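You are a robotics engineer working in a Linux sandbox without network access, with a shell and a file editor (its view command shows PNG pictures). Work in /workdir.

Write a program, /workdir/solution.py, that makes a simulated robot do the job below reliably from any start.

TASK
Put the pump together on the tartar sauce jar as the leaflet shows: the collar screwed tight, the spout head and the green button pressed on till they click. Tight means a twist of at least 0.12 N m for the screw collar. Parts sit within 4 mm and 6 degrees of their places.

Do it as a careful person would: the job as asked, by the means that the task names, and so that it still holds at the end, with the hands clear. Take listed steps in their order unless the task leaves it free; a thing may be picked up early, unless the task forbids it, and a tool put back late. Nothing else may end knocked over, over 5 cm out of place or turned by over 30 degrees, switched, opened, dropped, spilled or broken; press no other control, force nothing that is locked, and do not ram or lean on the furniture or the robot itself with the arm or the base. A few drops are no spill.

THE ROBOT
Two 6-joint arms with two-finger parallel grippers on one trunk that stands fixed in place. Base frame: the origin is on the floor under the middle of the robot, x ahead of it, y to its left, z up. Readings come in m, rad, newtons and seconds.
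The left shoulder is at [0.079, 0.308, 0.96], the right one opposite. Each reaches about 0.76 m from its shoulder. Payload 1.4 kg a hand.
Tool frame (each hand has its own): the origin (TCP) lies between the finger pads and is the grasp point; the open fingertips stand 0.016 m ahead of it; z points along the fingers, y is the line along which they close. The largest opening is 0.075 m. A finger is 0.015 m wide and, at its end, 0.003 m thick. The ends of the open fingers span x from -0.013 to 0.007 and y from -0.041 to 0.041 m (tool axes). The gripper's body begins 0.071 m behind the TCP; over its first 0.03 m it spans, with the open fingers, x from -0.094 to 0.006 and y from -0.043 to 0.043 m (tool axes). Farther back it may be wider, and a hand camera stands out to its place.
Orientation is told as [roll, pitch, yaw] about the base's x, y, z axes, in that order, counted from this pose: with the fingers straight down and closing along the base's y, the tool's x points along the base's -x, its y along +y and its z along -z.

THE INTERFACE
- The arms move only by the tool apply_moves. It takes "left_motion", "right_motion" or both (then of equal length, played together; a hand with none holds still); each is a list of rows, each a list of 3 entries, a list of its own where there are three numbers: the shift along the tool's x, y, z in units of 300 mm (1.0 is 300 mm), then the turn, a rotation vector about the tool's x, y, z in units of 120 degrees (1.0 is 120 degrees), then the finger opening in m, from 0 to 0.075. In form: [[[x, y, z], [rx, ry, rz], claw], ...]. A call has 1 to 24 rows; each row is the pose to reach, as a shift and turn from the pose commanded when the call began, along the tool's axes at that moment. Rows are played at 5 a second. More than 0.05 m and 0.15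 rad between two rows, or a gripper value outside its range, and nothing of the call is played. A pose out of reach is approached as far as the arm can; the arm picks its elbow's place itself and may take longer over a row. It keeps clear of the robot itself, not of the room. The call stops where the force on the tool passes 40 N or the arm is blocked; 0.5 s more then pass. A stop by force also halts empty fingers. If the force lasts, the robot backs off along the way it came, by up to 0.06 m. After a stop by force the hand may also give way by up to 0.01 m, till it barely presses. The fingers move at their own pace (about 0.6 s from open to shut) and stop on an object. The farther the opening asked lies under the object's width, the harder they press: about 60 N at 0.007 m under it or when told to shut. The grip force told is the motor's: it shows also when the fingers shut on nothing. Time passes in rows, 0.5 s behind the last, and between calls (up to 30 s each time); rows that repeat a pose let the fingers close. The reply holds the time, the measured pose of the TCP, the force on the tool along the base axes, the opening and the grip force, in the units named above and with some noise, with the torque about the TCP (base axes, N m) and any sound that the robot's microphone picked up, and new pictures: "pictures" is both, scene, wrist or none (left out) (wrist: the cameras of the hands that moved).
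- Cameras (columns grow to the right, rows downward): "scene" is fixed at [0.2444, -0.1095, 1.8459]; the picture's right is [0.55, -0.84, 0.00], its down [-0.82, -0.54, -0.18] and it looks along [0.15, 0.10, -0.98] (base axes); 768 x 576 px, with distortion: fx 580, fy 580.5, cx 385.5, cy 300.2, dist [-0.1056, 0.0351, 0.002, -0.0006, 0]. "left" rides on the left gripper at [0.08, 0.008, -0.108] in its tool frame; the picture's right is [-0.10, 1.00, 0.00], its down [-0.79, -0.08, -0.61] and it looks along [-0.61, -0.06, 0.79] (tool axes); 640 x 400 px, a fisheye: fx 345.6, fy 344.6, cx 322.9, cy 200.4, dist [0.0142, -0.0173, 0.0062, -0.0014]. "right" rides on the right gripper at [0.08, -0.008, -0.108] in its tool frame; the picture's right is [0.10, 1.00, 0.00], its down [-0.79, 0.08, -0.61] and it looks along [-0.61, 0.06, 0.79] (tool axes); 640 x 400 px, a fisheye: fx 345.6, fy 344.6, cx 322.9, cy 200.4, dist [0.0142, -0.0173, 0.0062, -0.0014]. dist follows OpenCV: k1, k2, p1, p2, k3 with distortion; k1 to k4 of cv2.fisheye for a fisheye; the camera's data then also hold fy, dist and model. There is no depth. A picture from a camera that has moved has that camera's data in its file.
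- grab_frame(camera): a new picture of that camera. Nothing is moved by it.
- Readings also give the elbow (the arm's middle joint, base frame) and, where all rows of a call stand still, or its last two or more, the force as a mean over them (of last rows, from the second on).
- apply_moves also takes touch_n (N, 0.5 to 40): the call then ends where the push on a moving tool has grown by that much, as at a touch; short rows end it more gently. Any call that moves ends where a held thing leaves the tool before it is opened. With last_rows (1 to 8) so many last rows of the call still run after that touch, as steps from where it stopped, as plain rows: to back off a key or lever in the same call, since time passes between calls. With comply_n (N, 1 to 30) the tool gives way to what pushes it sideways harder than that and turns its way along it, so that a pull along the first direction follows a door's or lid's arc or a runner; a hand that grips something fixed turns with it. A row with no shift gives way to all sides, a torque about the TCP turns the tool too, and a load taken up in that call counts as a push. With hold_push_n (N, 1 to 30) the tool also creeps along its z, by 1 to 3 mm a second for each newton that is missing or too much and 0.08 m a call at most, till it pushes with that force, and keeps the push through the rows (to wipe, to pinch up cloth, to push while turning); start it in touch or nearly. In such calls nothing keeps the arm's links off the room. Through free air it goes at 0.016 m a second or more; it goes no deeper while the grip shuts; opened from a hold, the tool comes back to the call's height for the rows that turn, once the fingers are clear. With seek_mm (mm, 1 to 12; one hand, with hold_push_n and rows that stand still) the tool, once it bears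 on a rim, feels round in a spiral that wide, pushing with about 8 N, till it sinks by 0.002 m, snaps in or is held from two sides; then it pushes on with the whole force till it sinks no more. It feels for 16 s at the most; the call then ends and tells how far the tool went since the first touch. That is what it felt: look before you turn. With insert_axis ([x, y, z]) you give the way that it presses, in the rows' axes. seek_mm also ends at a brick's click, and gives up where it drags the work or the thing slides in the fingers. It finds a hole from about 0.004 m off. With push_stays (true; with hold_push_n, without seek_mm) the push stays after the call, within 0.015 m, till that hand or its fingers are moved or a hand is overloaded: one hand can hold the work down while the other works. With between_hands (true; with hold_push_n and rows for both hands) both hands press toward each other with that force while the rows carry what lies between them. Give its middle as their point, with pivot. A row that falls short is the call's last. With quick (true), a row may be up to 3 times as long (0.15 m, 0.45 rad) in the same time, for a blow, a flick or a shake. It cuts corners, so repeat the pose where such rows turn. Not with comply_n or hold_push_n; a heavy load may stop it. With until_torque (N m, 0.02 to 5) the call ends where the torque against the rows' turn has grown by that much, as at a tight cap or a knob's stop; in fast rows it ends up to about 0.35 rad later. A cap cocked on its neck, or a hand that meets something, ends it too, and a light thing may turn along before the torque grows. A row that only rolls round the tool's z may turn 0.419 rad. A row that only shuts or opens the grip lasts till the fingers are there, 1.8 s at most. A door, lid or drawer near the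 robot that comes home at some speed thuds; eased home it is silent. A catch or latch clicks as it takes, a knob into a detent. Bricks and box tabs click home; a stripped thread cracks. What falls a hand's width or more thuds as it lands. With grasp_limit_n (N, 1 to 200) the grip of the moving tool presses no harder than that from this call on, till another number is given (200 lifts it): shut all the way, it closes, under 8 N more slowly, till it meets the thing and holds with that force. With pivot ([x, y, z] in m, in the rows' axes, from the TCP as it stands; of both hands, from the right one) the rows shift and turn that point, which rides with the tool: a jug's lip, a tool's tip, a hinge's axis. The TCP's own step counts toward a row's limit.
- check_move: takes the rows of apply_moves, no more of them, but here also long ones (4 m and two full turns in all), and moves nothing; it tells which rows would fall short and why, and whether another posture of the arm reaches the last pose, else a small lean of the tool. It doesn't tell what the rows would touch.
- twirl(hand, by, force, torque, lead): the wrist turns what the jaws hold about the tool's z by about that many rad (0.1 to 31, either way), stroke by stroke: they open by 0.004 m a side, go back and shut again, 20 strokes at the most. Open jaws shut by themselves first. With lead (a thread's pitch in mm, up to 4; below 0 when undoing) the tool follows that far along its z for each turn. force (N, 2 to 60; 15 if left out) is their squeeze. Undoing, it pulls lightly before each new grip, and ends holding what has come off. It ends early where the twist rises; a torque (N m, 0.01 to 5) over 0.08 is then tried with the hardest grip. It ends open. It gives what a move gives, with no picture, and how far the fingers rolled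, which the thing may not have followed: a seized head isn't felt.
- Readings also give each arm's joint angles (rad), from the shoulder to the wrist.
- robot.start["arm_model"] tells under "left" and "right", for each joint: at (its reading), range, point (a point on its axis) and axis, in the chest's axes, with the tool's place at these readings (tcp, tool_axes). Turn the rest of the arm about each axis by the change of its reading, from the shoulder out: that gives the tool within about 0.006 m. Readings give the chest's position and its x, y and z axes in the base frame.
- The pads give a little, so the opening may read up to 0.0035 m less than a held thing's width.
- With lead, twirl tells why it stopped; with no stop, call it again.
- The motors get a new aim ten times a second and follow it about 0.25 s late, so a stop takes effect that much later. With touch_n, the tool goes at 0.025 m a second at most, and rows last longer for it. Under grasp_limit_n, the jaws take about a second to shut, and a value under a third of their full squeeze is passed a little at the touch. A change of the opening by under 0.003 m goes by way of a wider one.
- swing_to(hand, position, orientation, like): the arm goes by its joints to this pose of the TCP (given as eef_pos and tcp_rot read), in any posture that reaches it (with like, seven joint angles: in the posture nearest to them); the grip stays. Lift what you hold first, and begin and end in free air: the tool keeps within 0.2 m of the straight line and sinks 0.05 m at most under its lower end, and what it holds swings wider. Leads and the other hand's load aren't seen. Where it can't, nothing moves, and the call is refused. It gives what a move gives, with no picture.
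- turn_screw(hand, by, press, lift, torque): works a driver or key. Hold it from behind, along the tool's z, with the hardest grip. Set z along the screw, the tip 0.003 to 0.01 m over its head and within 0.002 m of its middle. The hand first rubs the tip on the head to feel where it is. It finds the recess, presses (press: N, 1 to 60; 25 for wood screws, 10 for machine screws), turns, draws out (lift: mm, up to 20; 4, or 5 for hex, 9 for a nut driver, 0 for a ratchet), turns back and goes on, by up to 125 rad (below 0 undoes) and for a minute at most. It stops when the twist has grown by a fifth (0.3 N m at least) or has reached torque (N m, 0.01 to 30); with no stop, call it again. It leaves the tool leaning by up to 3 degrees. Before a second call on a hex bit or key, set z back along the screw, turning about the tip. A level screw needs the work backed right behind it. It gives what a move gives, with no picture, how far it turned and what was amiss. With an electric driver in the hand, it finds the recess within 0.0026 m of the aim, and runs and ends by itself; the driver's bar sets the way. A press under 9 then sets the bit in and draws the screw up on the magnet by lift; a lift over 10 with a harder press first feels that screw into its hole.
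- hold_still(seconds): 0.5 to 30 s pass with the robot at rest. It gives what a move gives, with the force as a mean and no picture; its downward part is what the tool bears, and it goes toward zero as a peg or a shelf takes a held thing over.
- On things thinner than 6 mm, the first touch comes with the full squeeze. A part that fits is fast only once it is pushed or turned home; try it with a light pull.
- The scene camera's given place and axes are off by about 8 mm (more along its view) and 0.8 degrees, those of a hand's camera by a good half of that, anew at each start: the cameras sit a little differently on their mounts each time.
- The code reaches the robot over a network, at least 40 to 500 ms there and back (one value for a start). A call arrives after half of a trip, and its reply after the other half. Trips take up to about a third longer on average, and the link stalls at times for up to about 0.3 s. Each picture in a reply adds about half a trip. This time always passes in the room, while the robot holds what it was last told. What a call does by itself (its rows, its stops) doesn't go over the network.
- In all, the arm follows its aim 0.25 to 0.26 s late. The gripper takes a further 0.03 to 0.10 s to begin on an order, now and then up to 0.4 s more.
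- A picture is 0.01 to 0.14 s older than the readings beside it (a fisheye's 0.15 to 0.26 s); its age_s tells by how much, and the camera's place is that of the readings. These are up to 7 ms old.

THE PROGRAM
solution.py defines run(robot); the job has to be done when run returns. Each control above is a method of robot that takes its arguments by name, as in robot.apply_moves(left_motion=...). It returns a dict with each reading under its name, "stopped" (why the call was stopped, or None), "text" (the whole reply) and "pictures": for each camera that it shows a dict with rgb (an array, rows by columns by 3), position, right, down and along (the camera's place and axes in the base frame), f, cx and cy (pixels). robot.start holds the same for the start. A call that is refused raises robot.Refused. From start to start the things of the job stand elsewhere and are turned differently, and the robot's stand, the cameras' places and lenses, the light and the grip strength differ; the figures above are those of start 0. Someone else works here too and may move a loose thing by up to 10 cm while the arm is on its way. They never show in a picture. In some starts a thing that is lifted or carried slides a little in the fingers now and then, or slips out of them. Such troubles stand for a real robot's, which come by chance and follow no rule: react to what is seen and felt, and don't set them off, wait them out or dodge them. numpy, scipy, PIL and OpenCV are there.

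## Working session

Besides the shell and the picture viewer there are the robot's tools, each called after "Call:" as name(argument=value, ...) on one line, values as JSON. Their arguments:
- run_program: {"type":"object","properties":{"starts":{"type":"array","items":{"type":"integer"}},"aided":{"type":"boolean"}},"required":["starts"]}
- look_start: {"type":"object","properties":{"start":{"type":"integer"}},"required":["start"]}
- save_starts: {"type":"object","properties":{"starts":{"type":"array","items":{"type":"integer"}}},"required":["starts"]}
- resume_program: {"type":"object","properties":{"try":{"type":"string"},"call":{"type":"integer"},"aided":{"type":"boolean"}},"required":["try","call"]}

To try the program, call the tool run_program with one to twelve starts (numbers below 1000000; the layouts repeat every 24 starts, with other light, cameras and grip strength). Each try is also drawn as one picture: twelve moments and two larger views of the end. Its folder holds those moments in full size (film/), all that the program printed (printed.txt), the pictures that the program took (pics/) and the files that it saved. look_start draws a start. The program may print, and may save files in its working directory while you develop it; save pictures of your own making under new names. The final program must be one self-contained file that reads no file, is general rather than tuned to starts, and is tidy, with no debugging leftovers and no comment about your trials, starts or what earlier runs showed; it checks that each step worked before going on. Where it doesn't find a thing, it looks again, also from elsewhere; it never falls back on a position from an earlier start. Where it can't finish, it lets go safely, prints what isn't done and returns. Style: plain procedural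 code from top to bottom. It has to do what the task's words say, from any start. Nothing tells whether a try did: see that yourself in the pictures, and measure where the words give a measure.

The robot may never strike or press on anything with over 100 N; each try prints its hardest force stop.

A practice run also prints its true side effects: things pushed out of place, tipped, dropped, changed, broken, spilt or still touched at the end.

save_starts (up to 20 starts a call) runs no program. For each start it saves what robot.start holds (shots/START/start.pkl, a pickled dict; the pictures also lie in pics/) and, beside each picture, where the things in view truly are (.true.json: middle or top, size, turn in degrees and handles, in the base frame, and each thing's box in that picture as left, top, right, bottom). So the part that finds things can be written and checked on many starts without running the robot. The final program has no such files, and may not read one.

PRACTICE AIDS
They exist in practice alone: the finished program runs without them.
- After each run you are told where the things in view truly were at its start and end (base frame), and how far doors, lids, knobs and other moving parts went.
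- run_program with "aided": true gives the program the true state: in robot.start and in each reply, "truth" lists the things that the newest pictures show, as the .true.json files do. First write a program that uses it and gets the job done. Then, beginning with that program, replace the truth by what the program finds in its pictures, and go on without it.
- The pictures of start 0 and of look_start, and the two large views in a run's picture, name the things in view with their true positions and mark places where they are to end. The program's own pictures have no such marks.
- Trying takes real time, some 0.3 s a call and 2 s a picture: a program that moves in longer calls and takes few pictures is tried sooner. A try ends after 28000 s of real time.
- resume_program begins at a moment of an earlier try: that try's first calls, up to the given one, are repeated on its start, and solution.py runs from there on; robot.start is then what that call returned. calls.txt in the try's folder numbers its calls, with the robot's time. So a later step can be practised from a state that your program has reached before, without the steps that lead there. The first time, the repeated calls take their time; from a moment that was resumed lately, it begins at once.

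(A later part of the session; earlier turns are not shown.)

```bash
cd /workdir; wc -l src/*; cat dev/build.sh; grep -n '#DBG' src/*.py | wc -l
```

```text
   111 src/10_base.py
   255 src/20_arm.py
   127 src/25_shapes.py
   287 src/30_cam.py
   117 src/35_fit.py
   265 src/40_move.py
   322 src/45_find.py
   177 src/50_plan.py
    72 src/55_search.py
   183 src/60_act.py
   159 src/65_jar.py
   281 src/70_mount.py
   109 src/80_run.py
  2465 total
#!/bin/bash
# usage: build.sh [test file]   (dev build: core + debug helpers + optional test main)
cd /workdir; cat src/*.py dev/dbg.py > dev/core.py; cat dev/core.py "$@" > solution.py; python3 -m py_compile solution.py
61
```

```bash
cd /workdir; cat src/60_act.py src/80_run.py
```

```text
# ---------------------------------------------------------------- taking and setting down

def set_fingers(world, arm, opening, **options):
    arm["opening"] = opening
    return command(world, {arm["name"]: [arm["aim"]] * 2}, **options)


def view_slack(views):
    """How far off the views may be: little where the table's grain holds them."""
    return [freedom(*[.0006] * 3, *[.002] * 3) * (1 if view["ties"] >= 20 else 4) for view in views]


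def grasp_freedom(arm):
    """How a held part may have shifted and turned between the pads."""
    thing, (position, axes) = arm["held"], tool_pose(arm)
    return freedom(.003, .001, .003, .015, .03 if thing["kind"] == "spring" else .06, .06 if thing["kind"] in UNROUND else .015, axes=axes, about=position + axes @ PINCH - thing["pose"][0])


def check_grasp(world, arm, views):
    """Takes the held part's fitted pose for how it is held; where that fits the views badly, it may have swung round between the pads."""
    thing, (position, axes) = arm["held"], tool_pose(arm)
    pinch, tries = position + axes @ PINCH, []
    if thing["score"] < .22 and thing["kind"] != "ball":
        swings = [*np.outer(np.linspace(-.72, .72, 13), axes[:, 1]), *np.outer(np.linspace(-.3, .3, 6 * (thing["kind"] in UNROUND)), thing["pose"][1][:, 2])]
        tries = [dict(thing, pose=compose((pinch, turn(swing)), (thing["pose"][0] - pinch, thing["pose"][1]))) for swing in swings]
    for guess in tries:
        fit([guess], [grasp_freedom(dict(arm, held=guess))], views, lying(world), .007)
    best = max([thing] + tries, key=lambda guess: guess["score"] + .07 * (guess is thing))
    if tries: note("SWUNG", thing["kind"], thing["score"], np.array([t["score"] for t in tries]), best is not thing)  #DBG
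    swung = norm(pose_error(best["pose"], thing["pose"])[3:])
    thing.update(pose=best["pose"], grasp=compose(invert((position, axes)), best["pose"]))
    if swung > .2:
        raise Setback(f"the {thing['kind']} has turned in the fingers")


def sight(world, arm, thing, looseness):
    """Fits a thing to a new view from the hand, and the view to the things round it."""
    views, others = look(world, arm), lying(world, thing)
    near = [norm(middle_of(other) - thing["pose"][0]) < .35 and other["kind"] not in ("leaflet", "ball") and not other.get("lost") for other in others]
    anchors = [dict(other) for other, close in zip(others, near) if close and views[0]["ties"] < 40]
    before = thing["pose"], views[0]["pose"]  #DBG
    fit([thing] + anchors, [looseness] + [np.zeros((6, 0))] * len(anchors), views, [other for other, close in zip(others, near) if not close or not anchors],
        .008, view_slack(views))
    adopt(world, views)
    note("sight", thing["kind"], arm["name"], "score", thing["score"], thing["seen"], "moved", pose_error(thing["pose"], before[0]) * 1e3, "view", pose_error(views[0]["pose"], before[1]) * 1e3, [(t["kind"], round(float(t["score"]), 2), int(t["seen"])) for t in anchors if t["seen"] > 5])  #DBG
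    views[0]["fitted"] = [dict(t) for t in world["things"]]  #DBG
    tell(world, thing["kind"])  #DBG
    if thing is arm["held"]:
        check_grasp(world, arm, views)


def over(arm, goal, drop):
    """The tool's pose from which a dip by drop ends at goal."""
    way = chain(arm, arm["q"])[1][:, 1]
    return nudge(goal, way * drop / way[2])


def hover(world, arm, goal, above):
    """Brings the tool to the pose above, in a posture from which it can go on to goal."""
    low = solve(arm, goal)[0]
    travel(world, arm, solve(arm, above, low)[0], low)


def approach(thing, goal):
    """The pose from which the fingers come down on a thing; to the jar's wall they come along their own line."""
    slant = goal[1][..., 2] * [1, 1, 0] * .05 * (thing["kind"] == "jar")
    return raised((goal[0] - slant, goal[1]), lift_height(thing))


def draw_up(world, arm, least):
    """Raises the hand by at least so much, and on till it and what it holds are clear."""
    rises = np.arange(least, .18, .01)
    q, reached = solve(arm, raised(tool_pose(arm), rises), arm["q"])
    clear = room(lying(world), arm_balls(arm, q, arm["gap"], arm["held"])) > .003
    go_straight(world, arm, raised(tool_pose(arm), rises[(clear | ~reached).argmax()]), .006, free=False)


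def reach_for(world, arm, thing, grip, opening):
    """Brings the open fingers round a thing, after a look whether it is still there."""
    kind, before = thing["kind"], thing["pose"]
    arm["opening"], stray, lean = opening, .004 if kind == "ball" else .0015, .03 if lean_of(before[1]) > .03 else .003
    hover(world, arm, compose(before, grip), approach(thing, compose(before, grip)))
    sight(world, arm, thing, freedom(stray, stray, lean / 30, lean, lean, .02 * (kind in UNROUND or lean_of(before[1]) > 1), about=middle_of(thing) - before[0]))
    if thing["score"] < LEAST_SCORE or norm(thing["pose"][0] - before[0]) > 3 * stray + .001:
        lose(thing, f"the {kind} isn't where it was")
    goal = compose(thing["pose"], grip)
    go_straight(world, arm, over(arm, goal, .008), .008)
    tips = goal[0] + FINGER_OUTLINE[1:3] @ goal[1].T
    if (tips[:, 2] - floor_height(lying(world), tips)).min() < .0035:
        settle(world, arm, over(arm, goal, .006), PINCH, (.002, .003, .04, .08), 4)
        dip(world, arm, tool_pose(arm)[0][2] - goal[0][2] + .003)
    else:
        settle(world, arm, raised(goal, .001), PINCH, (.002, .0013 if kind == "barrel" else .002, .04, .05), 6)
    note("reached", kind, pose_error(tool_pose(arm), goal) * 1e3, "F", arm["force"])  #DBG


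def take(world, arm, thing, grip):
    """Grips a part and lifts it clear."""
    kind, (piece, pinch) = thing["kind"], gripped_piece(thing["kind"], grip)
    width = GRIPS[kind][1] if kind == "barrel" else 2 * piece["radius"]
    roomy = room(lying(world, thing), arm_balls(arm, solve(arm, raised(compose(thing["pose"], grip), .003))[0], width + .026)) > 0
    opening = min(width + (.024 if roomy else .014), WIDE)
    world["last grip"] = arm["name"], kind, compose(thing["pose"], grip)[1]
    reach_for(world, arm, thing, grip, opening)
    set_fingers(world, arm, 0, grasp_limit_n=30)
    note("gripped", kind, arm["gap"], pose_error(tool_pose(arm), compose(thing["pose"], grip)) * 1e3, "F", arm["force"])  #DBG
    if not .65 * width < arm["gap"] < width + .003:
        set_fingers(world, arm, opening)
        lose(thing, f"the fingers missed the {kind}")
    position, axes = compose(invert(tool_pose(arm)), compose(thing["pose"], piece["pose"]))
    middle, axes = spot((position, axes), pinch[2]) * [1, 0, 1], turn(np.cross(axes[:, 2], unit(axes[:, 2] * [1, 0, 1]))) @ axes
    arm["held"], thing["grasp"] = thing, compose((middle - axes[:, 2] * pinch[2], axes), invert(piece["pose"]))
    thing.update({"home": thing["pose"][0], "least gap": min(arm["gap"], .03 if kind == "barrel" else 1) - .004})
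    go_straight(world, arm, raised(tool_pose(arm), .015), .004, free=False)
    draw_up(world, arm, lift_height(thing) - .015)


def hold_pose(arm, place):
    """The tool's pose that brings what it holds to the place."""
    return compose(place, invert(arm["held"]["grasp"]))


def let_go(world, arm):
    """Opens the fingers a little and draws the hand up."""
    thing, arm["held"] = arm["held"], None
    set_fingers(world, arm, min(arm["gap"] + .016, WIDE))
    if arm["gap"] < arm["opening"] - .004:
        note("FINGERS BLOCKED", arm["gap"], arm["opening"])  #DBG
        set_fingers(world, arm, max(arm["gap"] - .001, 0))
    draw_up(world, arm, lift_height(thing))


def set_down(world, arm, place):
    """Puts what the hand holds down at the place."""
    thing = arm["held"]
    place = plan_place(world, arm, place, .04)
    hover(world, arm, hold_pose(arm, place), hold_pose(arm, raised(place, .04)))
    sight(world, arm, thing, grasp_freedom(arm) * (thing["kind"] != "ball"))
    goal = hold_pose(arm, place)
    go_straight(world, arm, over(arm, goal, .009), .008)
    settle(world, arm, over(arm, goal, .006), thing["grasp"][0], (.004, .003, .025, .1), 4)
    dip(world, arm, thing["pose"][0][2] - place[0][2] + .003)
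    note("set down", thing["kind"], pose_error(thing["pose"], place) * 1e3, arm["force"])  #DBG
    thing["pose"] = nudge(place, pose_error(thing["pose"], place) * [1, 1, 0, 0, 0, 1])
    let_go(world, arm)


def put_aside(world, arm):
    """Stands what the hand holds back where it was, or else at the nearest free spot that it can reach."""
    thing, things = arm["held"], lying(world)
    home = np.r_[thing["home"][:2], floor_height(things, thing["home"])]
    for position in [home] * int(home[2] < TABLE + .01) + free_spots(world, thing, things, [arm], 20):
        for yaw in np.arange(12) * np.pi / 6 if thing["kind"] == "spout" else (0,):
            place = position, turn((yaw_of(thing["pose"][1]) + yaw) * UP)
            if fits_in(world, thing, place, things) and best_turn(world, arm, place, .04) is not None:
                return set_down(world, arm, place)
    raise NoWay(f"no place to put the {thing['kind']} down")


def move_away(world, thing, ghosts):
    """Stands a part elsewhere, clear of the ghosts. Tells whether there was a way to."""
    cost, arm, grip, place = plan_shift(world, thing, pick_costs(world, thing, lying(world, thing)), lying(world, thing) + ghosts)
    note("CLEAR", thing["kind"], cost, thing["pose"][0], place and place[0])  #DBG
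    if arm:
        take(world, arm, thing, grip)
        set_down(world, arm, place)
    return bool(arm)


def loose_parts(world, *but):
    return [thing for thing in lying(world, *but) if thing["kind"] in GRIPS and not thing.get("seated")]


def make_room(world, thing, cost):
    """Stands the part elsewhere that does most to keep the hands from the thing, which costs so much to take. Tells whether it did."""
    near = [other for other in loose_parts(world, thing) if norm(other["pose"][0] - thing["pose"][0]) < .3]
    costs = [pick_costs(world, thing, lying(world, thing, other)).min() for other in near]
    for k in np.argsort(costs):
        ghosts = [dict(kind="jar", pose=(position, np.eye(3))) for position in (near[k]["pose"][0], thing["pose"][0])]
        if costs[k] < cost - 2 and move_away(world, near[k], ghosts):
            return True
    return False


# ---------------------------------------------------------------- the job

PATIENCE = 8


def look_over(world):
    """Calibrates the arms and finds what there is on the table."""
    scene = new_view(world, "scene", world["robot"].start["pictures"]["scene"])
    for arm in world["arms"].values():
        swing(world, arm, solve(arm, (np.array([.3, .42 * arm["side"], 1.0]), tool_axes(0., .1)))[0])
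    views = look_round(world)
    register(world, [scene], .01)
    survey(world, views + [scene])
    if any(thing["kind"] == "jar" for thing in world["things"]):
        read_label(world, views + [scene])


def find_the_rest(world):
    """Searches for the things that haven't shown yet; what still doesn't is searched for again when its turn comes."""
    for kind in dict.fromkeys(["jar"] + PARTS):
        for _ in range(max(PARTS.count(kind), 1) - sum(thing["kind"] == kind for thing in world["things"])):
            with suppress(Setback):
                search(world, kind)


def find_again(world, thing):
    """Finds a lost thing. A part that was lost over the pump and doesn't show beside it may well have dropped into its place."""
    kind, arm = thing["kind"], min(world["arms"].values(), key=parked)
    if kind != "jar" and norm((thing["pose"][0] - locate(world, "jar")["pose"][0])[:2]) < (.006 if kind in DROP_IN else .015):
        thing["lost"] = False
        with suppress(Setback):
            (check_drop if kind in DROP_IN else check_seat)(world, arm, thing)
    if thing["lost"]:
        search(world, kind, thing)
    elif thing.get("seated") and not find(world, [kind], views_of(world, spot(named(world, "jar")["pose"], .05)), least=SURE_SCORE):
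        forget(world, thing)


def recover(world, keep_hold):
    """Gets back to where a step can begin: the hands clear, empty unless they are to keep hold, and all things' places known."""
    for arm in world["arms"].values():
        if arm["held"] and arm["held"].get("seated"):
            let_go(world, arm)
        set_fingers(world, arm, arm["opening"] if arm["held"] else max(arm["opening"], min(arm["gap"] + .016, WIDE)))
        check_hold(arm)
        if not parked(arm):
            draw_up(world, arm, .04)
    for thing in sorted(world["things"], key=lambda thing: thing["kind"] != "jar"):
        if thing.get("lost"):
            find_again(world, thing)
    for arm in world["arms"].values():
        if arm["held"] and not keep_hold:
            put_aside(world, arm)


def persist(world, step, *arguments):
    """Does a step, and after a setback does it again: with another grip, and with smaller margins where there was no way."""
    world.update({"elbow room": 0.0, "tried": []})
    patience, daring = PATIENCE, 0
    for attempt in range(PATIENCE):
        for arm in world["arms"].values():
            arm["daring"] = min(daring, 2)
        try:
            if attempt:
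                recover(world, step is mount and attempt % 2)
            world.pop("last grip", None)
            return step(world, *arguments)
        except world["troubles"] as trouble:
            print(f"Setback: {trouble}.")
            note("SETBACK", trouble, "" if isinstance(trouble, Setback) else __import__("traceback").format_exc())  #DBG
            if "last grip" in world:
                world["tried"].append(world.pop("last grip"))
            daring += isinstance(trouble, NoWay)
            patience -= 4 if isinstance(trouble, NotFound) else 1
            if patience <= 0:
                raise Setback(str(trouble)) from trouble


def stand_back(world):
    """Leaves the hands empty and clear of the work, as far as can be."""
    for arm in world["arms"].values():
        for step in (put_aside, let_go, park):
            try:
                if step is park or arm["held"] and not (step is put_aside and arm["held"].get("seated")):
                    step(world, arm)
            except world["troubles"] as trouble:
                print(f"Setback: {trouble}.")


def run(robot):
    robot = Counted(robot)  #DBG
    world = new_world(robot)
    steps = [("looking the table over", look_over), ("finding all parts", find_the_rest), ("drawing the jar near", bring_jar)]
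    for index, kind in enumerate(PARTS):
        steps.append((f"setting the {kind} in", mount, kind, PARTS[:index + 1].count(kind)))
        if kind == "collar":
            steps.append(("screwing the collar tight", tighten))
    try:
        while steps:
            persist(world, *steps[0][1:])
            checkpoint(world, steps[0][0].replace(" ", "_"))  #DBG
            steps.pop(0)
        print("The pump is together" + "".join(f", but {flaw}" for flaw in world["flaws"]) + ".")
    except Setback:
        print("Not done: " + ", ".join(step[0] for step in steps) + ".")
    finally:
        dump_shots(world)  #DBG
        stand_back(world)
```

```bash
cd /workdir; grep -n -E "SETBACK|gripped|reached|SWUNG|DROP|sight barrel|TURN|PLAN|plan" runs/033_start125/notes.txt | cut -c1-220 | head -70
```

```text
29:reached lid [-0.75 -0.08 -1.   12.65  0.78 -2.02] F [-1.2 -0.5 -1. ]
30:gripped lid 0.0422 [-0.35  0.03 -0.79 11.44 -1.09 -0.39] F [ 0.8  0.  -0.3]
87:sight barrel left score 0.3486 90 moved [-0.23 -0.73  0.02  0.44  0.01 -0.  ] view [-0.13 -0.03 -0.1  -1.01 -0.79  0.45] [('pump board', 0.48, 141)]
91:reached barrel [  0.34   0.51   0.01   7.36 -16.23   7.65] F [-1.9  0.4  1.4]
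92:gripped barrel 0.0299 [  0.79   0.73   0.04   8.49 -21.38   4.84] F [0.4 0.  2.1]
97:FORCED DROP barrel [0.42 0.29 0.92]
98:SETBACK the barrel slipped out of the fingers 
132:sight barrel right score 0.1086 87 moved [-0.35 -0.38 -0.1  -5.85 -1.17  0.01] view [ 1.07  0.08  0.03  0.55 -1.03 -1.59] []
134:SETBACK the barrel isn't where it was 
147:sight barrel left score 0.2304 82 moved [-1.58  1.62 -0.01 -0.64 -0.5   0.  ] view [ 0.26 -0.27  0.32 -0.31 -0.74 -0.32] []
151:reached barrel [ -1.07   0.14   1.39 -15.96   2.51  -4.69] F [-0.5 -0.1  1.5]
152:gripped barrel 0.0 [ -1.59   0.77  -2.17 -11.28   7.17  -0.18] F [-0.1  0.4  0.9]
153:SETBACK the fingers missed the barrel 
165:sight barrel left score 0.1984 75 moved [-0.96  2.47 -0.   -1.17  0.12  0.  ] view [ 0.15 -0.41  0.19 -0.53 -0.46 -0.02] []
169:reached barrel [-0.32  0.37  1.27  6.21 -7.24 -4.12] F [ 0.5 -0.8  1.2]
170:gripped barrel 0.0001 [-0.39  1.27 -2.    9.94 -5.53 -8.05] F [-0.1 -0.3  0.1]
171:SETBACK the fingers missed the barrel 
181:sight barrel left score 0.2238 80 moved [-1.22 -1.18  0.    0.29 -0.36  0.  ] view [ 0.23  1.82  0.88 -1.08  2.05 -3.26] [('pump board', 0.38, 196), ('spout board', 0.39, 51), ('lid', 0.37, 95), ('ring', 0.42, 42), (
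185:reached barrel [ 0.79  1.07  0.13 -1.71  3.99 -9.09] F [ 0.3 -0.5  0.6]
186:gripped barrel 0.0405 [  0.74   0.18  -2.48  -6.33   9.35 -14.27] F [-0.9  2.1  1.6]
188:SETBACK the barrel slipped out of the fingers 
206:reached spout [ -2.87   0.09  -5.05 -13.47   8.55 -11.62] F [ 1.1  1.1 -1.3]
207:gripped spout 0.0292 [ -0.64  -0.27  -4.47 -10.04   1.23 -15.37] F [ 0.5  0.1 -0.1]
210:FORCED DROP spout [ 0.49 -0.13  0.87]
211:SETBACK the spout slipped out of the fingers 
240:reached spout [  3.7    3.59  -0.93  25.16 -27.16  -0.37] F [-0.7 -2.   6.7]
241:gripped spout 0.0 [  3.66   3.4   -1.97  24.96 -26.85  -0.51] F [-0.2 -0.7  6.5]
242:SETBACK the fingers missed the spout 
268:reached spout [-0.4   0.71  0.35  3.01 -2.88  2.79] F [-1.1  0.5  1.3]
269:gripped spout 0.0086 [ 0.13  0.99  0.25  3.04 -2.92  2.99] F [-0.7  0.9  1.1]
285:reached spout [ 0.29  0.36  0.23  5.54 -2.59  0.13] F [ 0.3 -0.2  1.9]
286:gripped spout 0.0286 [ 0.33  0.76 -0.07  5.57 -2.6   0.34] F [-0.7 -0.5  2.1]
```

```bash
cd /workdir; cat src/10_base.py src/20_arm.py src/25_shapes.py
```

```text
"""Puts the sauce pump together on the jar, as the leaflet shows.

The arms first calibrate themselves on the grain of the table and find the parts. The jar is
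drawn to where both arms work well, and each part is then gripped, lined up under both hand
cameras, set in and checked. Lengths are in m, angles in rad, poses are (position, axes).
"""
import re
from contextlib import suppress

import cv2
import numpy as np
from scipy.ndimage import map_coordinates
from scipy.spatial import ConvexHull, cKDTree
from scipy.spatial.transform import Rotation

TABLE = 0.74
UP = np.array([0.0, 0.0, 1.0])
FINGERS_DOWN = np.diag([-1.0, 1.0, -1.0])
WIDE = 0.075
PARTS = ["lid", "barrel", "ball", "spring", "plunger", "collar", "ring", "ring", "spout", "button"]
DROP_IN, SNAP_ON = ("ball", "spring"), ("spout", "button")
CUBE = np.array([[x, y, z] for x in (-1, 1) for y in (-1, 1) for z in (-1, 1)])


class Setback(Exception):
    """A step that didn't go as meant; it may be tried again after a new look."""


class NoWay(Setback):
    """No move was found that keeps the usual margins."""


class NotFound(Setback):
    """A thing didn't show in a search of the whole table."""


# ---------------------------------------------------------------- geometry

def turn(vector):
    """Rotation matrices of rotation vectors."""
    vector = np.asarray(vector, float)
    return Rotation.from_rotvec(vector.reshape(-1, 3)).as_matrix().reshape(vector.shape[:-1] + (3, 3))


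def turn_vector(matrix):
    """Rotation vectors of rotation matrices."""
    return Rotation.from_matrix(matrix.reshape(-1, 3, 3)).as_rotvec().reshape(matrix.shape[:-1])


def apply(matrix, vector):
    return np.einsum("...ij,...j->...i", matrix, vector)


def back(matrix):
    return np.swapaxes(matrix, -1, -2)


def norm(vector):
    return np.linalg.norm(vector, axis=-1)


def unit(vector):
    return vector / (norm(vector)[..., None] + 1e-12)


def wrap(angle, period=2 * np.pi):
    return (angle + period / 2) % period - period / 2


def heading(yaw):
    return np.stack([np.cos(yaw), np.sin(yaw), 0 * yaw], -1)


def tool_axes(yaw, tilt):
    """Fingers down, then leaned forward by tilt toward the heading yaw."""
    return turn(np.multiply.outer(yaw, UP)) @ turn(np.multiply.outer(tilt, [0, -1, 0])) @ FINGERS_DOWN


def pose_error(goal, pose):
    return np.concatenate([goal[0] - pose[0], turn_vector(goal[1] @ back(pose[1]))], -1)


def compose(outer, inner):
    return outer[0] + apply(outer[1], inner[0]), outer[1] @ inner[1]


def invert(pose):
    return -apply(back(pose[1]), pose[0]), back(pose[1])


def raised(pose, height):
    return pose[0] + np.multiply.outer(height, UP), pose[1]


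def spot(pose, height):
    """The point at that height on a thing's own axis."""
    return pose[0] + pose[1][..., 2] * height


def yaw_of(axes):
    return np.arctan2(axes[..., 1, 0], axes[..., 0, 0])


def lean_of(axes):
    return np.arccos(np.clip(axes[..., 2, 2], -1, 1))


def nudge(pose, change):
    return pose[0] + change[..., :3], turn(change[..., 3:]) @ pose[1]


# ---------------------------------------------------------------- the arms

JOINTS = [0, 1, 3, 4, 5, 6]
# What parts the true tool from the one that is read: the tool's seat (shift, turn), the joints'
# zeros, their sag under the arm's weight, their play, and the shift of the arm's foot.
ERROR_GUESS = np.array([0] * 12 + [0, -.01, -.02, -.04, -.04, 0] + [.0035, .0006, 0, .0006, .002, .002] + [0] * 3)
ERROR_SPREAD = np.array([.006] * 3 + [.04] * 3 + [.012, .02, .025, .03, .025, .01]
                        + [1e-5, .006, .015, .03, .03, 1e-5] + [.0005] * 6 + [.0015] * 3)
# How far each joint trails its command when it has turned down and up.
FRICTION_LAG = np.array([[-.006, -.018, -.015, -.016, -.011, -.011], [.006, .023, .012, .013, .011, .011]])
# The least step that friction lets each joint make, how far off it may come to rest, and its stiffness in N m a rad.
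JOINT_JUMP = np.array([.002, .007, .015, .007, .003, .006])
JOINT_SCATTER = np.array([.003, .003, .005, .0035, .0015, .004])
JOINT_STIFFNESS = np.array([80, 80, 80, 13, 10, 10])
# With its elbow bent by less than this, the arm no longer follows its commands steadily.
LEAST_ELBOW = .5
JOINT_CHOICES = (np.arange(64)[:, None] >> np.arange(6)) & 1
SAME = np.zeros(3), np.eye(3)


def new_arm(start, name):
    model, chest = start["arm_model"][name], np.array(start["chest position"])
    side = 1 if name == "left" else -1
    camera_axes = np.array([[-.0976 * side, .9952, 0], [-.787, -.0772 * side, -.6121], [-.6092, -.0597 * side, .7908]])
    arm = dict(name=name, side=side, zero=np.array(model["at"])[JOINTS], range=np.array(model["range"])[JOINTS],
               points=np.array(model["point"])[JOINTS] + chest, axes=unit(np.array(model["axis"])[JOINTS]),
               tool=(np.array(model["tcp"]) + chest, turn(turn_vector(np.array(model["tool_axes"]).T))),
               camera=(np.array([.08, .0085 * side, -.1083]), turn(turn_vector(camera_axes.T))),
               errors=ERROR_GUESS.copy(), fix=SAME, lag=FRICTION_LAG.copy(), opening=WIDE, held=None, astray=True, daring=0)
    arm["q"] = arm["aim"] = arm["zero"].copy()
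    arm["play"] = np.zeros(6)
    return arm


def chain(arm, q):
    """The tool's pose as it is read at joint angles q, its Jacobian, and a point on each joint's axis."""
    q = np.asarray(q, float)
    turns = turn(arm["axes"] * (q - arm["zero"])[..., None])
    pose = np.zeros(q.shape[:-1] + (3,)), np.broadcast_to(np.eye(3), q.shape[:-1] + (3, 3))
    axes, points = [], []
    for j, (axis, point) in enumerate(zip(arm["axes"], arm["points"])):
        axes.append(pose[1] @ axis)
        points.append(pose[0] + pose[1] @ point)
        pose = compose(pose, (point - turns[..., j, :, :] @ point, turns[..., j, :, :]))
    pose, axes, points = compose(pose, arm["tool"]), np.stack(axes, -2), np.stack(points, -2)
    return pose, back(np.concatenate([np.cross(axes, pose[0][..., None, :] - points), axes], -1)), points


def weight_arms(arm, q):
    """Each joint's lever on the weight of the hand."""
    pose, jacobian, _ = chain(arm, q)
    lever = pose[1] @ [-.044, 0, -.12]
    return jacobian[..., 2, :] + jacobian[..., 3, :] * lever[..., 1:2] - jacobian[..., 4, :] * lever[..., 0:1]


def bend(arm, q, play=0.0):
    """How far the joints truly are from their readings."""
    errors = arm["errors"]
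    return errors[6:12] + errors[12:18] * weight_arms(arm, q) - errors[18:24] * play


def tool_seat(arm):
    """The true tool in the axes of the one that is read, with the fix that the last look found for this posture."""
    return compose((arm["errors"][:3], turn(arm["errors"][3:6])), arm["fix"])


def true_pose(arm, q, play=0.0):
    position, axes = compose(chain(arm, q + bend(arm, q, play))[0], tool_seat(arm))
    return position + arm["errors"][24:], axes


def tool_pose(arm):
    return true_pose(arm, arm["q"], arm["play"])


def angles_for(arm, goal, q, margin=0.0):
    """Joint angles near q at which the tool is read to be at goal, and whether it gets there."""
    shape, weights = q.shape, np.array([1, 1, 1, .2, .2, .2])
    position, axes, q = goal[0].reshape(-1, 3), np.broadcast_to(goal[1], shape[:-1] + (3, 3)).reshape(-1, 3, 3), q.reshape(-1, 6).copy()
    busy, miss = np.arange(len(q)), np.full(len(q), np.inf)
    for _ in range(25):
        pose, jacobian, _ = chain(arm, q[busy])
        error, jacobian = pose_error((position[busy], axes[busy]), pose) * weights, jacobian * weights[:, None]
        step = np.linalg.solve(back(jacobian) @ jacobian + 5e-5 * np.eye(6), apply(back(jacobian), error)[..., None])[..., 0]
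        step *= .35 / np.maximum(np.abs(step).max(-1, keepdims=True), .35)
        q[busy] = np.clip(q[busy] + step, arm["range"][:, 0] + margin, arm["range"][:, 1] - margin)
        gaining = norm(error) < .97 * miss[busy]
        miss[busy] = norm(error)
        busy = busy[gaining & (miss[busy] > 2e-5)]
        if not len(busy):
            break
    return q.reshape(shape), (miss < 5e-4).reshape(shape[:-1])


def solve(arm, goal, q=None):
    """Joint angles that bring the tool truly to goal, near q if that is given, and whether they do."""
    if q is None:
        away = goal[0] - arm["points"][0]
        q = np.zeros(away.shape[:-1] + (6,)) + [0, .4, 1.7, .6, 1.57, 0]
        q[..., 0] = -arm["side"] * np.arctan2(away[..., 1], away[..., 0])
        q[..., 5] = np.clip(wrap(q[..., 0] + arm["side"] * np.arctan2(-goal[1][..., 0, 1], goal[1][..., 1, 1])), -1.9, 1.9)
    read = compose((goal[0] - arm["errors"][24:], goal[1]), invert(tool_seat(arm)))
    bent, reached = angles_for(arm, read, np.broadcast_to(q, read[0].shape[:-1] + (6,)), .09 - .02 * arm["daring"])
    q = np.clip(bent - bend(arm, bent - arm["errors"][6:12]), arm["range"][:, 0] + .04, arm["range"][:, 1] - .04)
    return q, reached & (q[..., 2] > LEAST_ELBOW - .08 * arm["daring"])


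def take_readings(world, reply):
    world["reply"] = reply
    heard(reply)  #DBG
    for name, arm in world["arms"].items():
        axes = Rotation.from_euler("xyz", reply[name + "_tcp_rot"]).as_matrix() @ FINGERS_DOWN
        told = np.array(reply[name + "_joint angles"])[JOINTS]
        arm["q"] = angles_for(arm, (np.array(reply[name + "_eef_pos"]), axes), told)[0]
        arm["play"] = np.tanh((arm["aim"] - arm["q"]) / .005)
        arm["gap"] = reply[name + "_gripper_width"]
        arm["force"] = np.array(reply[name + "_force"])
        if arm["held"]:
            arm["held"]["pose"] = compose(tool_pose(arm), arm["held"]["grasp"])
            if arm["held"]["kind"] in SNAP_ON and re.search("heard:.*(snap|click)", reply["text"]):
                arm["held"]["seated"] = True
        world.setdefault("log", []).append((name, reply["t"], arm["q"], arm["aim"], arm["force"], np.array(reply[name + "_ft_torque"]), arm["gap"]))  #DBG


def swing(world, arm, q):
    """Goes to q by an absolute command, after which the commanded pose is known again."""
    position, axes = chain(arm, q)[0]
    reply = world["robot"].swing_to(hand=arm["name"], position=position.tolist(),
                                    orientation=Rotation.from_matrix(axes @ FINGERS_DOWN).as_euler("xyz").tolist(),
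                                    like=np.insert(q, 2, 0).tolist())
    arm.update(aim=q, astray=False)
    take_readings(world, reply)


def row_count(arm, start, end, shift, angle):
    """How many rows of at most that shift and angle a move takes that is straight in the joints."""
    poses = chain(arm, np.linspace(start, end, 9))[0]
    steps = pose_error((poses[0][1:], poses[1][1:]), (poses[0][:-1], poses[1][:-1]))
    return 1 + (8 * np.maximum(norm(steps[..., :3]) / shift, norm(steps[..., 3:]) / angle).max(0)).astype(int)


def short_rows(arm, aims):
    """The commanded joint angles, with rows put in where a step would be too long for one."""
    aims = np.vstack([arm["aim"], aims])
    counts = row_count(arm, aims[:-1], aims[1:], .047, .142)
    return np.vstack([np.linspace(start, end, count + 1)[1:] for start, end, count in zip(aims, aims[1:], counts)])


def command(world, aims, **options):
    """Plays rows of commanded joint angles, given by the arm's name. Returns the last reply."""
    aims = {name: short_rows(world["arms"][name], rows) for name, rows in aims.items()}
    count = max(len(rows) for rows in aims.values())
    for first in range(0, count, 24):
        request, played = {key: value for key, value in options.items() if key != "pictures" or first + 24 >= count}, {}
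        for name, rows in aims.items():
            arm = world["arms"][name]
            rows = rows[np.minimum(np.arange(first, min(first + 24, count)), len(rows) - 1)]
            shift, axes = compose(invert(chain(arm, arm["aim"])[0]), chain(arm, rows)[0])
            request[name + "_motion"] = [[s, t, arm["opening"]] for s, t in zip((shift / .3).tolist(), (turn_vector(axes) / np.radians(120)).tolist())]
            played[name] = np.vstack([arm["aim"], rows])
        reply = world["robot"].apply_moves(**request)
        short = re.search(r"(\w+) hand out of reach.*?\(row (\d+): .*?short by ([\d.]+) m", reply["text"])
        for name, rows in played.items():
            last, share = rows[:int(short[2]) + 1][-2:] if short else rows[-2:], 0
            if short and short[1] == name:
                share = min(float(short[3]) / (norm(np.diff(chain(world["arms"][name], last)[0][0], axis=0))[0] + 1e-6), 1)
            world["arms"][name]["aim"] = share * last[0] + (1 - share) * last[1]
        take_readings(world, reply)
        if short:
            note("SHORT", short[0])  #DBG
            world["elbow room"] += .012
            for name in aims:
                world["arms"][name]["astray"] = True
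            raise Setback(f"the {short[1]} arm had to keep clear of the robot")
        if reply["stopped"]:
            note("STOPPED", reply["stopped"])  #DBG
            for name in aims:
                world["arms"][name].update(aim=world["arms"][name]["q"], astray=True)
            break
    return reply


def lead(arm, path):
    """Commands that lead each joint along the path by as much as it trails."""
    aims, last, ahead = [], arm["q"], arm["aim"] - arm["q"]
    for q in path:
        moves = np.abs(q - last) > .0015
        ahead = np.where(moves, np.where(q > last, arm["lag"][1], arm["lag"][0]), ahead)
        last = np.where(moves, q, last)
        aims.append(last + ahead)
    return aims


def follow(world, paths, free=True, **options):
    """Takes the named arms along paths of joint angles; in free air it learns how far they trail."""
    before = {name: world["arms"][name]["aim"] for name in paths}
    reply = command(world, {name: lead(world["arms"][name], path) for name, path in paths.items()}, **options)
    for name in paths if free and not reply["stopped"] else []:
        arm = world["arms"][name]
        trail = arm["aim"] - arm["q"]
        for lag, usual in zip(arm["lag"], FRICTION_LAG):
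            seen = (np.abs(arm["aim"] - before[name]) > .001) & (trail * usual > 0)
            lag += seen * .5 * (np.clip(trail / usual, .3, 2.2) * usual - lag)
    return reply


def joint_line(arm, start, end):
    """Rows from start to end, straight in the joints, that begin and end gently."""
    count = row_count(arm, start, end, .036, .11)
    speed = np.minimum(np.minimum(np.arange(count + 1) + .5, np.arange(count + 1)[::-1] + .5), 1)
    return list(start + (np.cumsum(speed) / speed.sum())[:, None] * (end - start))


def tool_line(arm, goal, step=.012):
    """Rows that take the tool straight from where it is to goal."""
    start = tool_pose(arm)
    error = pose_error(goal, start)
    count = int(max(norm(error[:3]), norm(error[3:]) / 4) / step) + 1
    return list(solve(arm, nudge(start, np.linspace(0, 1, count + 1)[1:, None] * error), arm["q"])[0])


def point_jacobian(arm, point):
    """How a point that rides with the tool, given in the base frame, follows the joints."""
    jacobian = chain(arm, arm["q"])[1]
    jacobian[:3] += np.cross(jacobian[3:].T, point - tool_pose(arm)[0]).T
    return jacobian


def misfit(error, within):
    """An error of pose as a share of its limits: sideways, in height, in lean and in yaw."""
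    return max(np.array([norm(error[:2]), abs(error[2]), norm(error[3:5]), abs(error[5])]) / within)


def settle(world, arm, goal, point, within, tries=8):
    """Nudges the joints till a point that rides with the tool is where it is at goal, within the limits of misfit.

    A joint can't make less than its jump, so each nudge uses only the joints that promise the best result.
    """
    weights, marker = 1 / np.repeat(within, (2, 1, 2, 1)), (point, np.eye(3))
    for count in range(tries):
        now = compose(tool_pose(arm), marker)
        error, jacobian = pose_error(compose(goal, marker), now), point_jacobian(arm, now[0]) * weights[:, None]
        choices = jacobian * JOINT_CHOICES[:, None]
        steps = np.linalg.solve(back(choices) @ choices + 100 * np.eye(6), (error * weights @ choices)[..., None])[..., 0]
        steps = np.sign(steps) * np.clip(np.abs(steps), JOINT_JUMP, .1) * JOINT_CHOICES
        costs = norm(error * weights - steps @ jacobian.T) ** 2 + JOINT_CHOICES @ (JOINT_SCATTER * norm(jacobian.T)) ** 2 + 100 * norm(steps) ** 2
        if misfit(error, within) < 1 or costs.argmin() == 0:
            break
        before = arm["q"]  #DBG
        if follow(world, {arm["name"]: [arm["q"] + steps[costs.argmin()]] * 2})["stopped"]:
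            raise Setback(f"the {arm['name']} hand met something")
        note("    nudge", error * 1e3, "ask", steps[costs.argmin()] * 1e3, "got", (arm["q"] - before) * 1e3)  #DBG
    note("  settled", count, pose_error(compose(goal, marker), compose(tool_pose(arm), marker)) * 1e3)  #DBG


# ---------------------------------------------------------------- shapes

def solid(low, high, radius, bore=0, half=(0, 0), at=(0, 0, 0), lean=0.0, ball=False):
    """A prism along z, sizes in mm: a rectangle of the half sizes with a rim of the radius round it.

    It is kept as the planes that bound it, and as points and directions along its edges.
    """
    low, high, radius, bore, half = low / 1000, high / 1000, radius / 1000, bore / 1000, np.array([*half, 0]) / 1000
    pose = np.array(at) / 1000, turn([0, lean, 0])
    normals = np.vstack([heading(np.arange(16) * np.pi / 8), UP, -UP])
    bounds = np.r_[np.abs(normals[:16]) @ half + radius, high, -low]
    if ball:
        normals[:16] = unit(normals[:16] + UP * np.tile([.5, -.5], 8)[:, None])
        bounds = radius * (.88 + normals[:, 2])
    rings = [] if ball else [(low, radius, half), (high, radius, half)] + ([(high, bore, half)] if bore else [])
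    points, along = [np.zeros((0, 3))], [np.zeros((0, 3))]
    for height, size, core in rings:
        outward = heading((np.arange(181) + .5) * np.pi / 90)
        ring = np.sign(outward) * core + outward * size + UP * height
        length = np.r_[0, np.cumsum(norm(np.diff(ring, axis=0)))]
        count = int(np.clip(length[-1] / .005, 12, 48))
        marks = (np.arange(count) + .5) * length[-1] / count
        here, ahead = (np.stack([np.interp(marks + step, length, ring[:, k]) for k in range(3)], 1) for step in (-2e-4, 2e-4))
        points.append((here + ahead) / 2)
        along.append(unit(ahead - here))
    normals = normals @ pose[1].T
    return dict(low=low, high=high, radius=radius, half=half, pose=pose, ball=ball, planes=np.c_[normals, bounds + normals @ pose[0]],
                middle=pose[0] + pose[1] @ UP * (low + high) / 2, size=np.hypot(norm(half) + radius, (high - low) / 2),
                points=pose[0] + np.vstack(points) @ pose[1].T, along=np.vstack(along) @ pose[1].T)


def block(corners):
    """A convex solid through its corners."""
    planes = np.unique(np.round(ConvexHull(corners).equations, 6), axis=0) * [1, 1, 1, -1]
    return dict(planes=np.resize(planes, (18, 4)), middle=corners.mean(0), size=norm(corners - corners.mean(0)).max(), corners=corners)


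SHAPES = {
    "jar": [solid(0, 8, 5, half=(58, 58)), solid(8, 124, 5.5, bore=3, half=(46.3, 46.3))],
    "lid": [solid(7, 10, .5, half=(55, 55)), solid(10, 34.3, 21, bore=16.5), solid(0, 7, 1, half=(46.5, 46.5))],
    "barrel": [solid(5, 120, 15.5), solid(120, 123, 21), solid(123, 134, 15.7, bore=12.7)],
    "ball": [solid(0, 14, 7, ball=True)],
    "spring": [solid(.8, 69.6, 10.8)],
    "plunger": [solid(0, 19.6, 11.2), solid(19.6, 104.3, 5.7)],
    "collar": [solid(.5, 30.5, 26.4, bore=6.6), solid(.5, 20, 21.5)],
    "ring": [solid(.6, 10.6, 13, bore=6.5)],
    "spout": [solid(0, 29.5, 14.8), solid(29.5, 38.5, 4.8), solid(15, 79, 5.5, at=(0, 0, 22), lean=-1.6), solid(1, 15.5, 5.5, at=(-82.5, 0, 0))],
    "button": [solid(1, 12, 18.7)],
    "pump board": [solid(0, 8, 12, half=(123, 98)), solid(8, 30, 20.5, bore=16.5, at=(-75, 65, 0)), solid(8, 30, 6, at=(-75, -5, 0)), solid(8, 18, 6, at=(-75, -68, 0))],
    "spout board": [solid(0, 8, 12, half=(123, 98)), solid(8, 18, 15.5, at=(80, 65, 0)), solid(8, 19, 5.3, at=(-5, -55, 0))],
    "leaflet": [solid(0, 330, 1, half=(60, 200), at=(55, 0, -27), lean=.46)],
}
# A finger's outline in the tool's axes, with y counted outward from its pad.
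FINGER_OUTLINE = np.array([[-32.7, .9, -15], [-6.5, 0, 15.3], [5.2, 0, 16], [6.2, 2.4, 16], [6, 7.4, -11], [6.2, 20, -42]]) / 1000
FINGER_BLOCKS = [[block(np.array([[x, y * side, z] for z, rear, thick in levels for x in (rear, 6.3) for y in (0, thick)]) / 1000)
                  for levels in ([(16, -7, 2.5), (-11, -30, 7.5)], [(-11, -30, 7.5), (-45, -58, 22)], [(-45, -58, 22), (-70, -94, 25)])]
                 for side in (-1, 1)]
HAND_BLOCKS = [block(np.array([[x, y, z] for x in xs for y in (-width, width) for z in zs]) / 1000)
               for xs, width, zs in (((-94, 7), 46, (-66, -100)), ((-80, -8), 36, (-100, -200)))]


def finger_shift(gap, side):
    return np.array([0, side * gap / 2, 0])


def hand_solids(pose, gap):
    """The hand's blocks, each with its pose."""
    fingers = [(part, (pose[0] + pose[1] @ finger_shift(gap, side), pose[1])) for side, parts in zip((-1, 1), FINGER_BLOCKS) for part in parts]
    return fingers + [(part, pose) for part in HAND_BLOCKS]


def middle_of(thing):
    return thing["pose"][0] + thing["pose"][1] @ SHAPES[thing["kind"]][0]["middle"]


def thing_solids(things):
    return [(part, thing["pose"]) for thing in things for part in SHAPES[thing["kind"]]]


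def placed(solids):
    """The planes, middles and sizes of solids in the base frame."""
    planes, middles = np.zeros((len(solids), 18, 4), np.float32), np.zeros((len(solids), 3))
    for k, (part, (position, axes)) in enumerate(solids):
        normals = part["planes"][:, :3] @ axes.T
        planes[k], middles[k] = np.c_[normals, part["planes"][:, 3] + normals @ position], position + axes @ part["middle"]
    return planes, middles, np.array([part["size"] for part, _ in solids])


def hidden(eye, points, blockers, shrink=.0008):
    """Which points can't be seen from the eye for the placed solids."""
    planes, middles, sizes = blockers
    rays = (points - eye).astype(np.float32)
    ahead = np.clip((middles - eye) @ rays.T / (rays * rays).sum(1), 0, 1)
    solids, lines = np.nonzero(norm(eye + ahead[..., None] * rays - middles[:, None]) < sizes[:, None])
    room = (planes[..., 3] - shrink - planes[..., :3] @ eye.astype(np.float32))[solids]
    pace = apply(planes[solids, :, :3], rays[lines]) + 1e-12
    enter, leave = np.where(pace < 0, room / pace, 0).max(1), np.where(pace > 0, room / pace, 1).min(1)
    return np.bincount(lines, enter < np.minimum(leave, 1), len(points)) > 0


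def edges(thing, eye):
    """Points along a thing's edges and its outline as seen from the eye, and their directions."""
    position, axes = thing["pose"]
    points, along = [], []
    for part in SHAPES[thing["kind"]]:
        origin, turned = part["pose"]
        seen_from = ((eye - position) @ axes - origin) @ turned
        if part["ball"]:
            # A mirror ball shows the table in its lower part; what stands out is the line where the table's image ends.
            spokes = unit(unit(seen_from - part["middle"]) + unit(heading(np.arange(21) * np.pi / 10) - UP * .1) @ axes)
            points.append(part["middle"] + unit(spokes[1:] + spokes[:-1]) * part["radius"])
            along.append(unit(spokes[1:] - spokes[:-1]))
            continue
        points.append(part["points"])
        along.append(part["along"])
        heights = np.linspace(part["low"], part["high"], 2 * min(int((part["high"] - part["low"]) / .004), 14) + 1)[1::2]
        for side in (-1, 1):
            corner = np.zeros(3)
            for _ in range(2):
                x, y, _ = seen_from - corner
                outward = heading(np.arctan2(y, x) + side * np.arccos(part["radius"] / max(np.hypot(x, y), part["radius"])))
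                corner = np.sign(outward) * part["half"]
            points.append(origin + (corner + outward * part["radius"] + heights[:, None] * UP) @ turned.T)
            along.append(np.tile(turned[:, 2], (len(heights), 1)))
    return position + np.vstack(points) @ axes.T, np.vstack(along) @ axes.T
```

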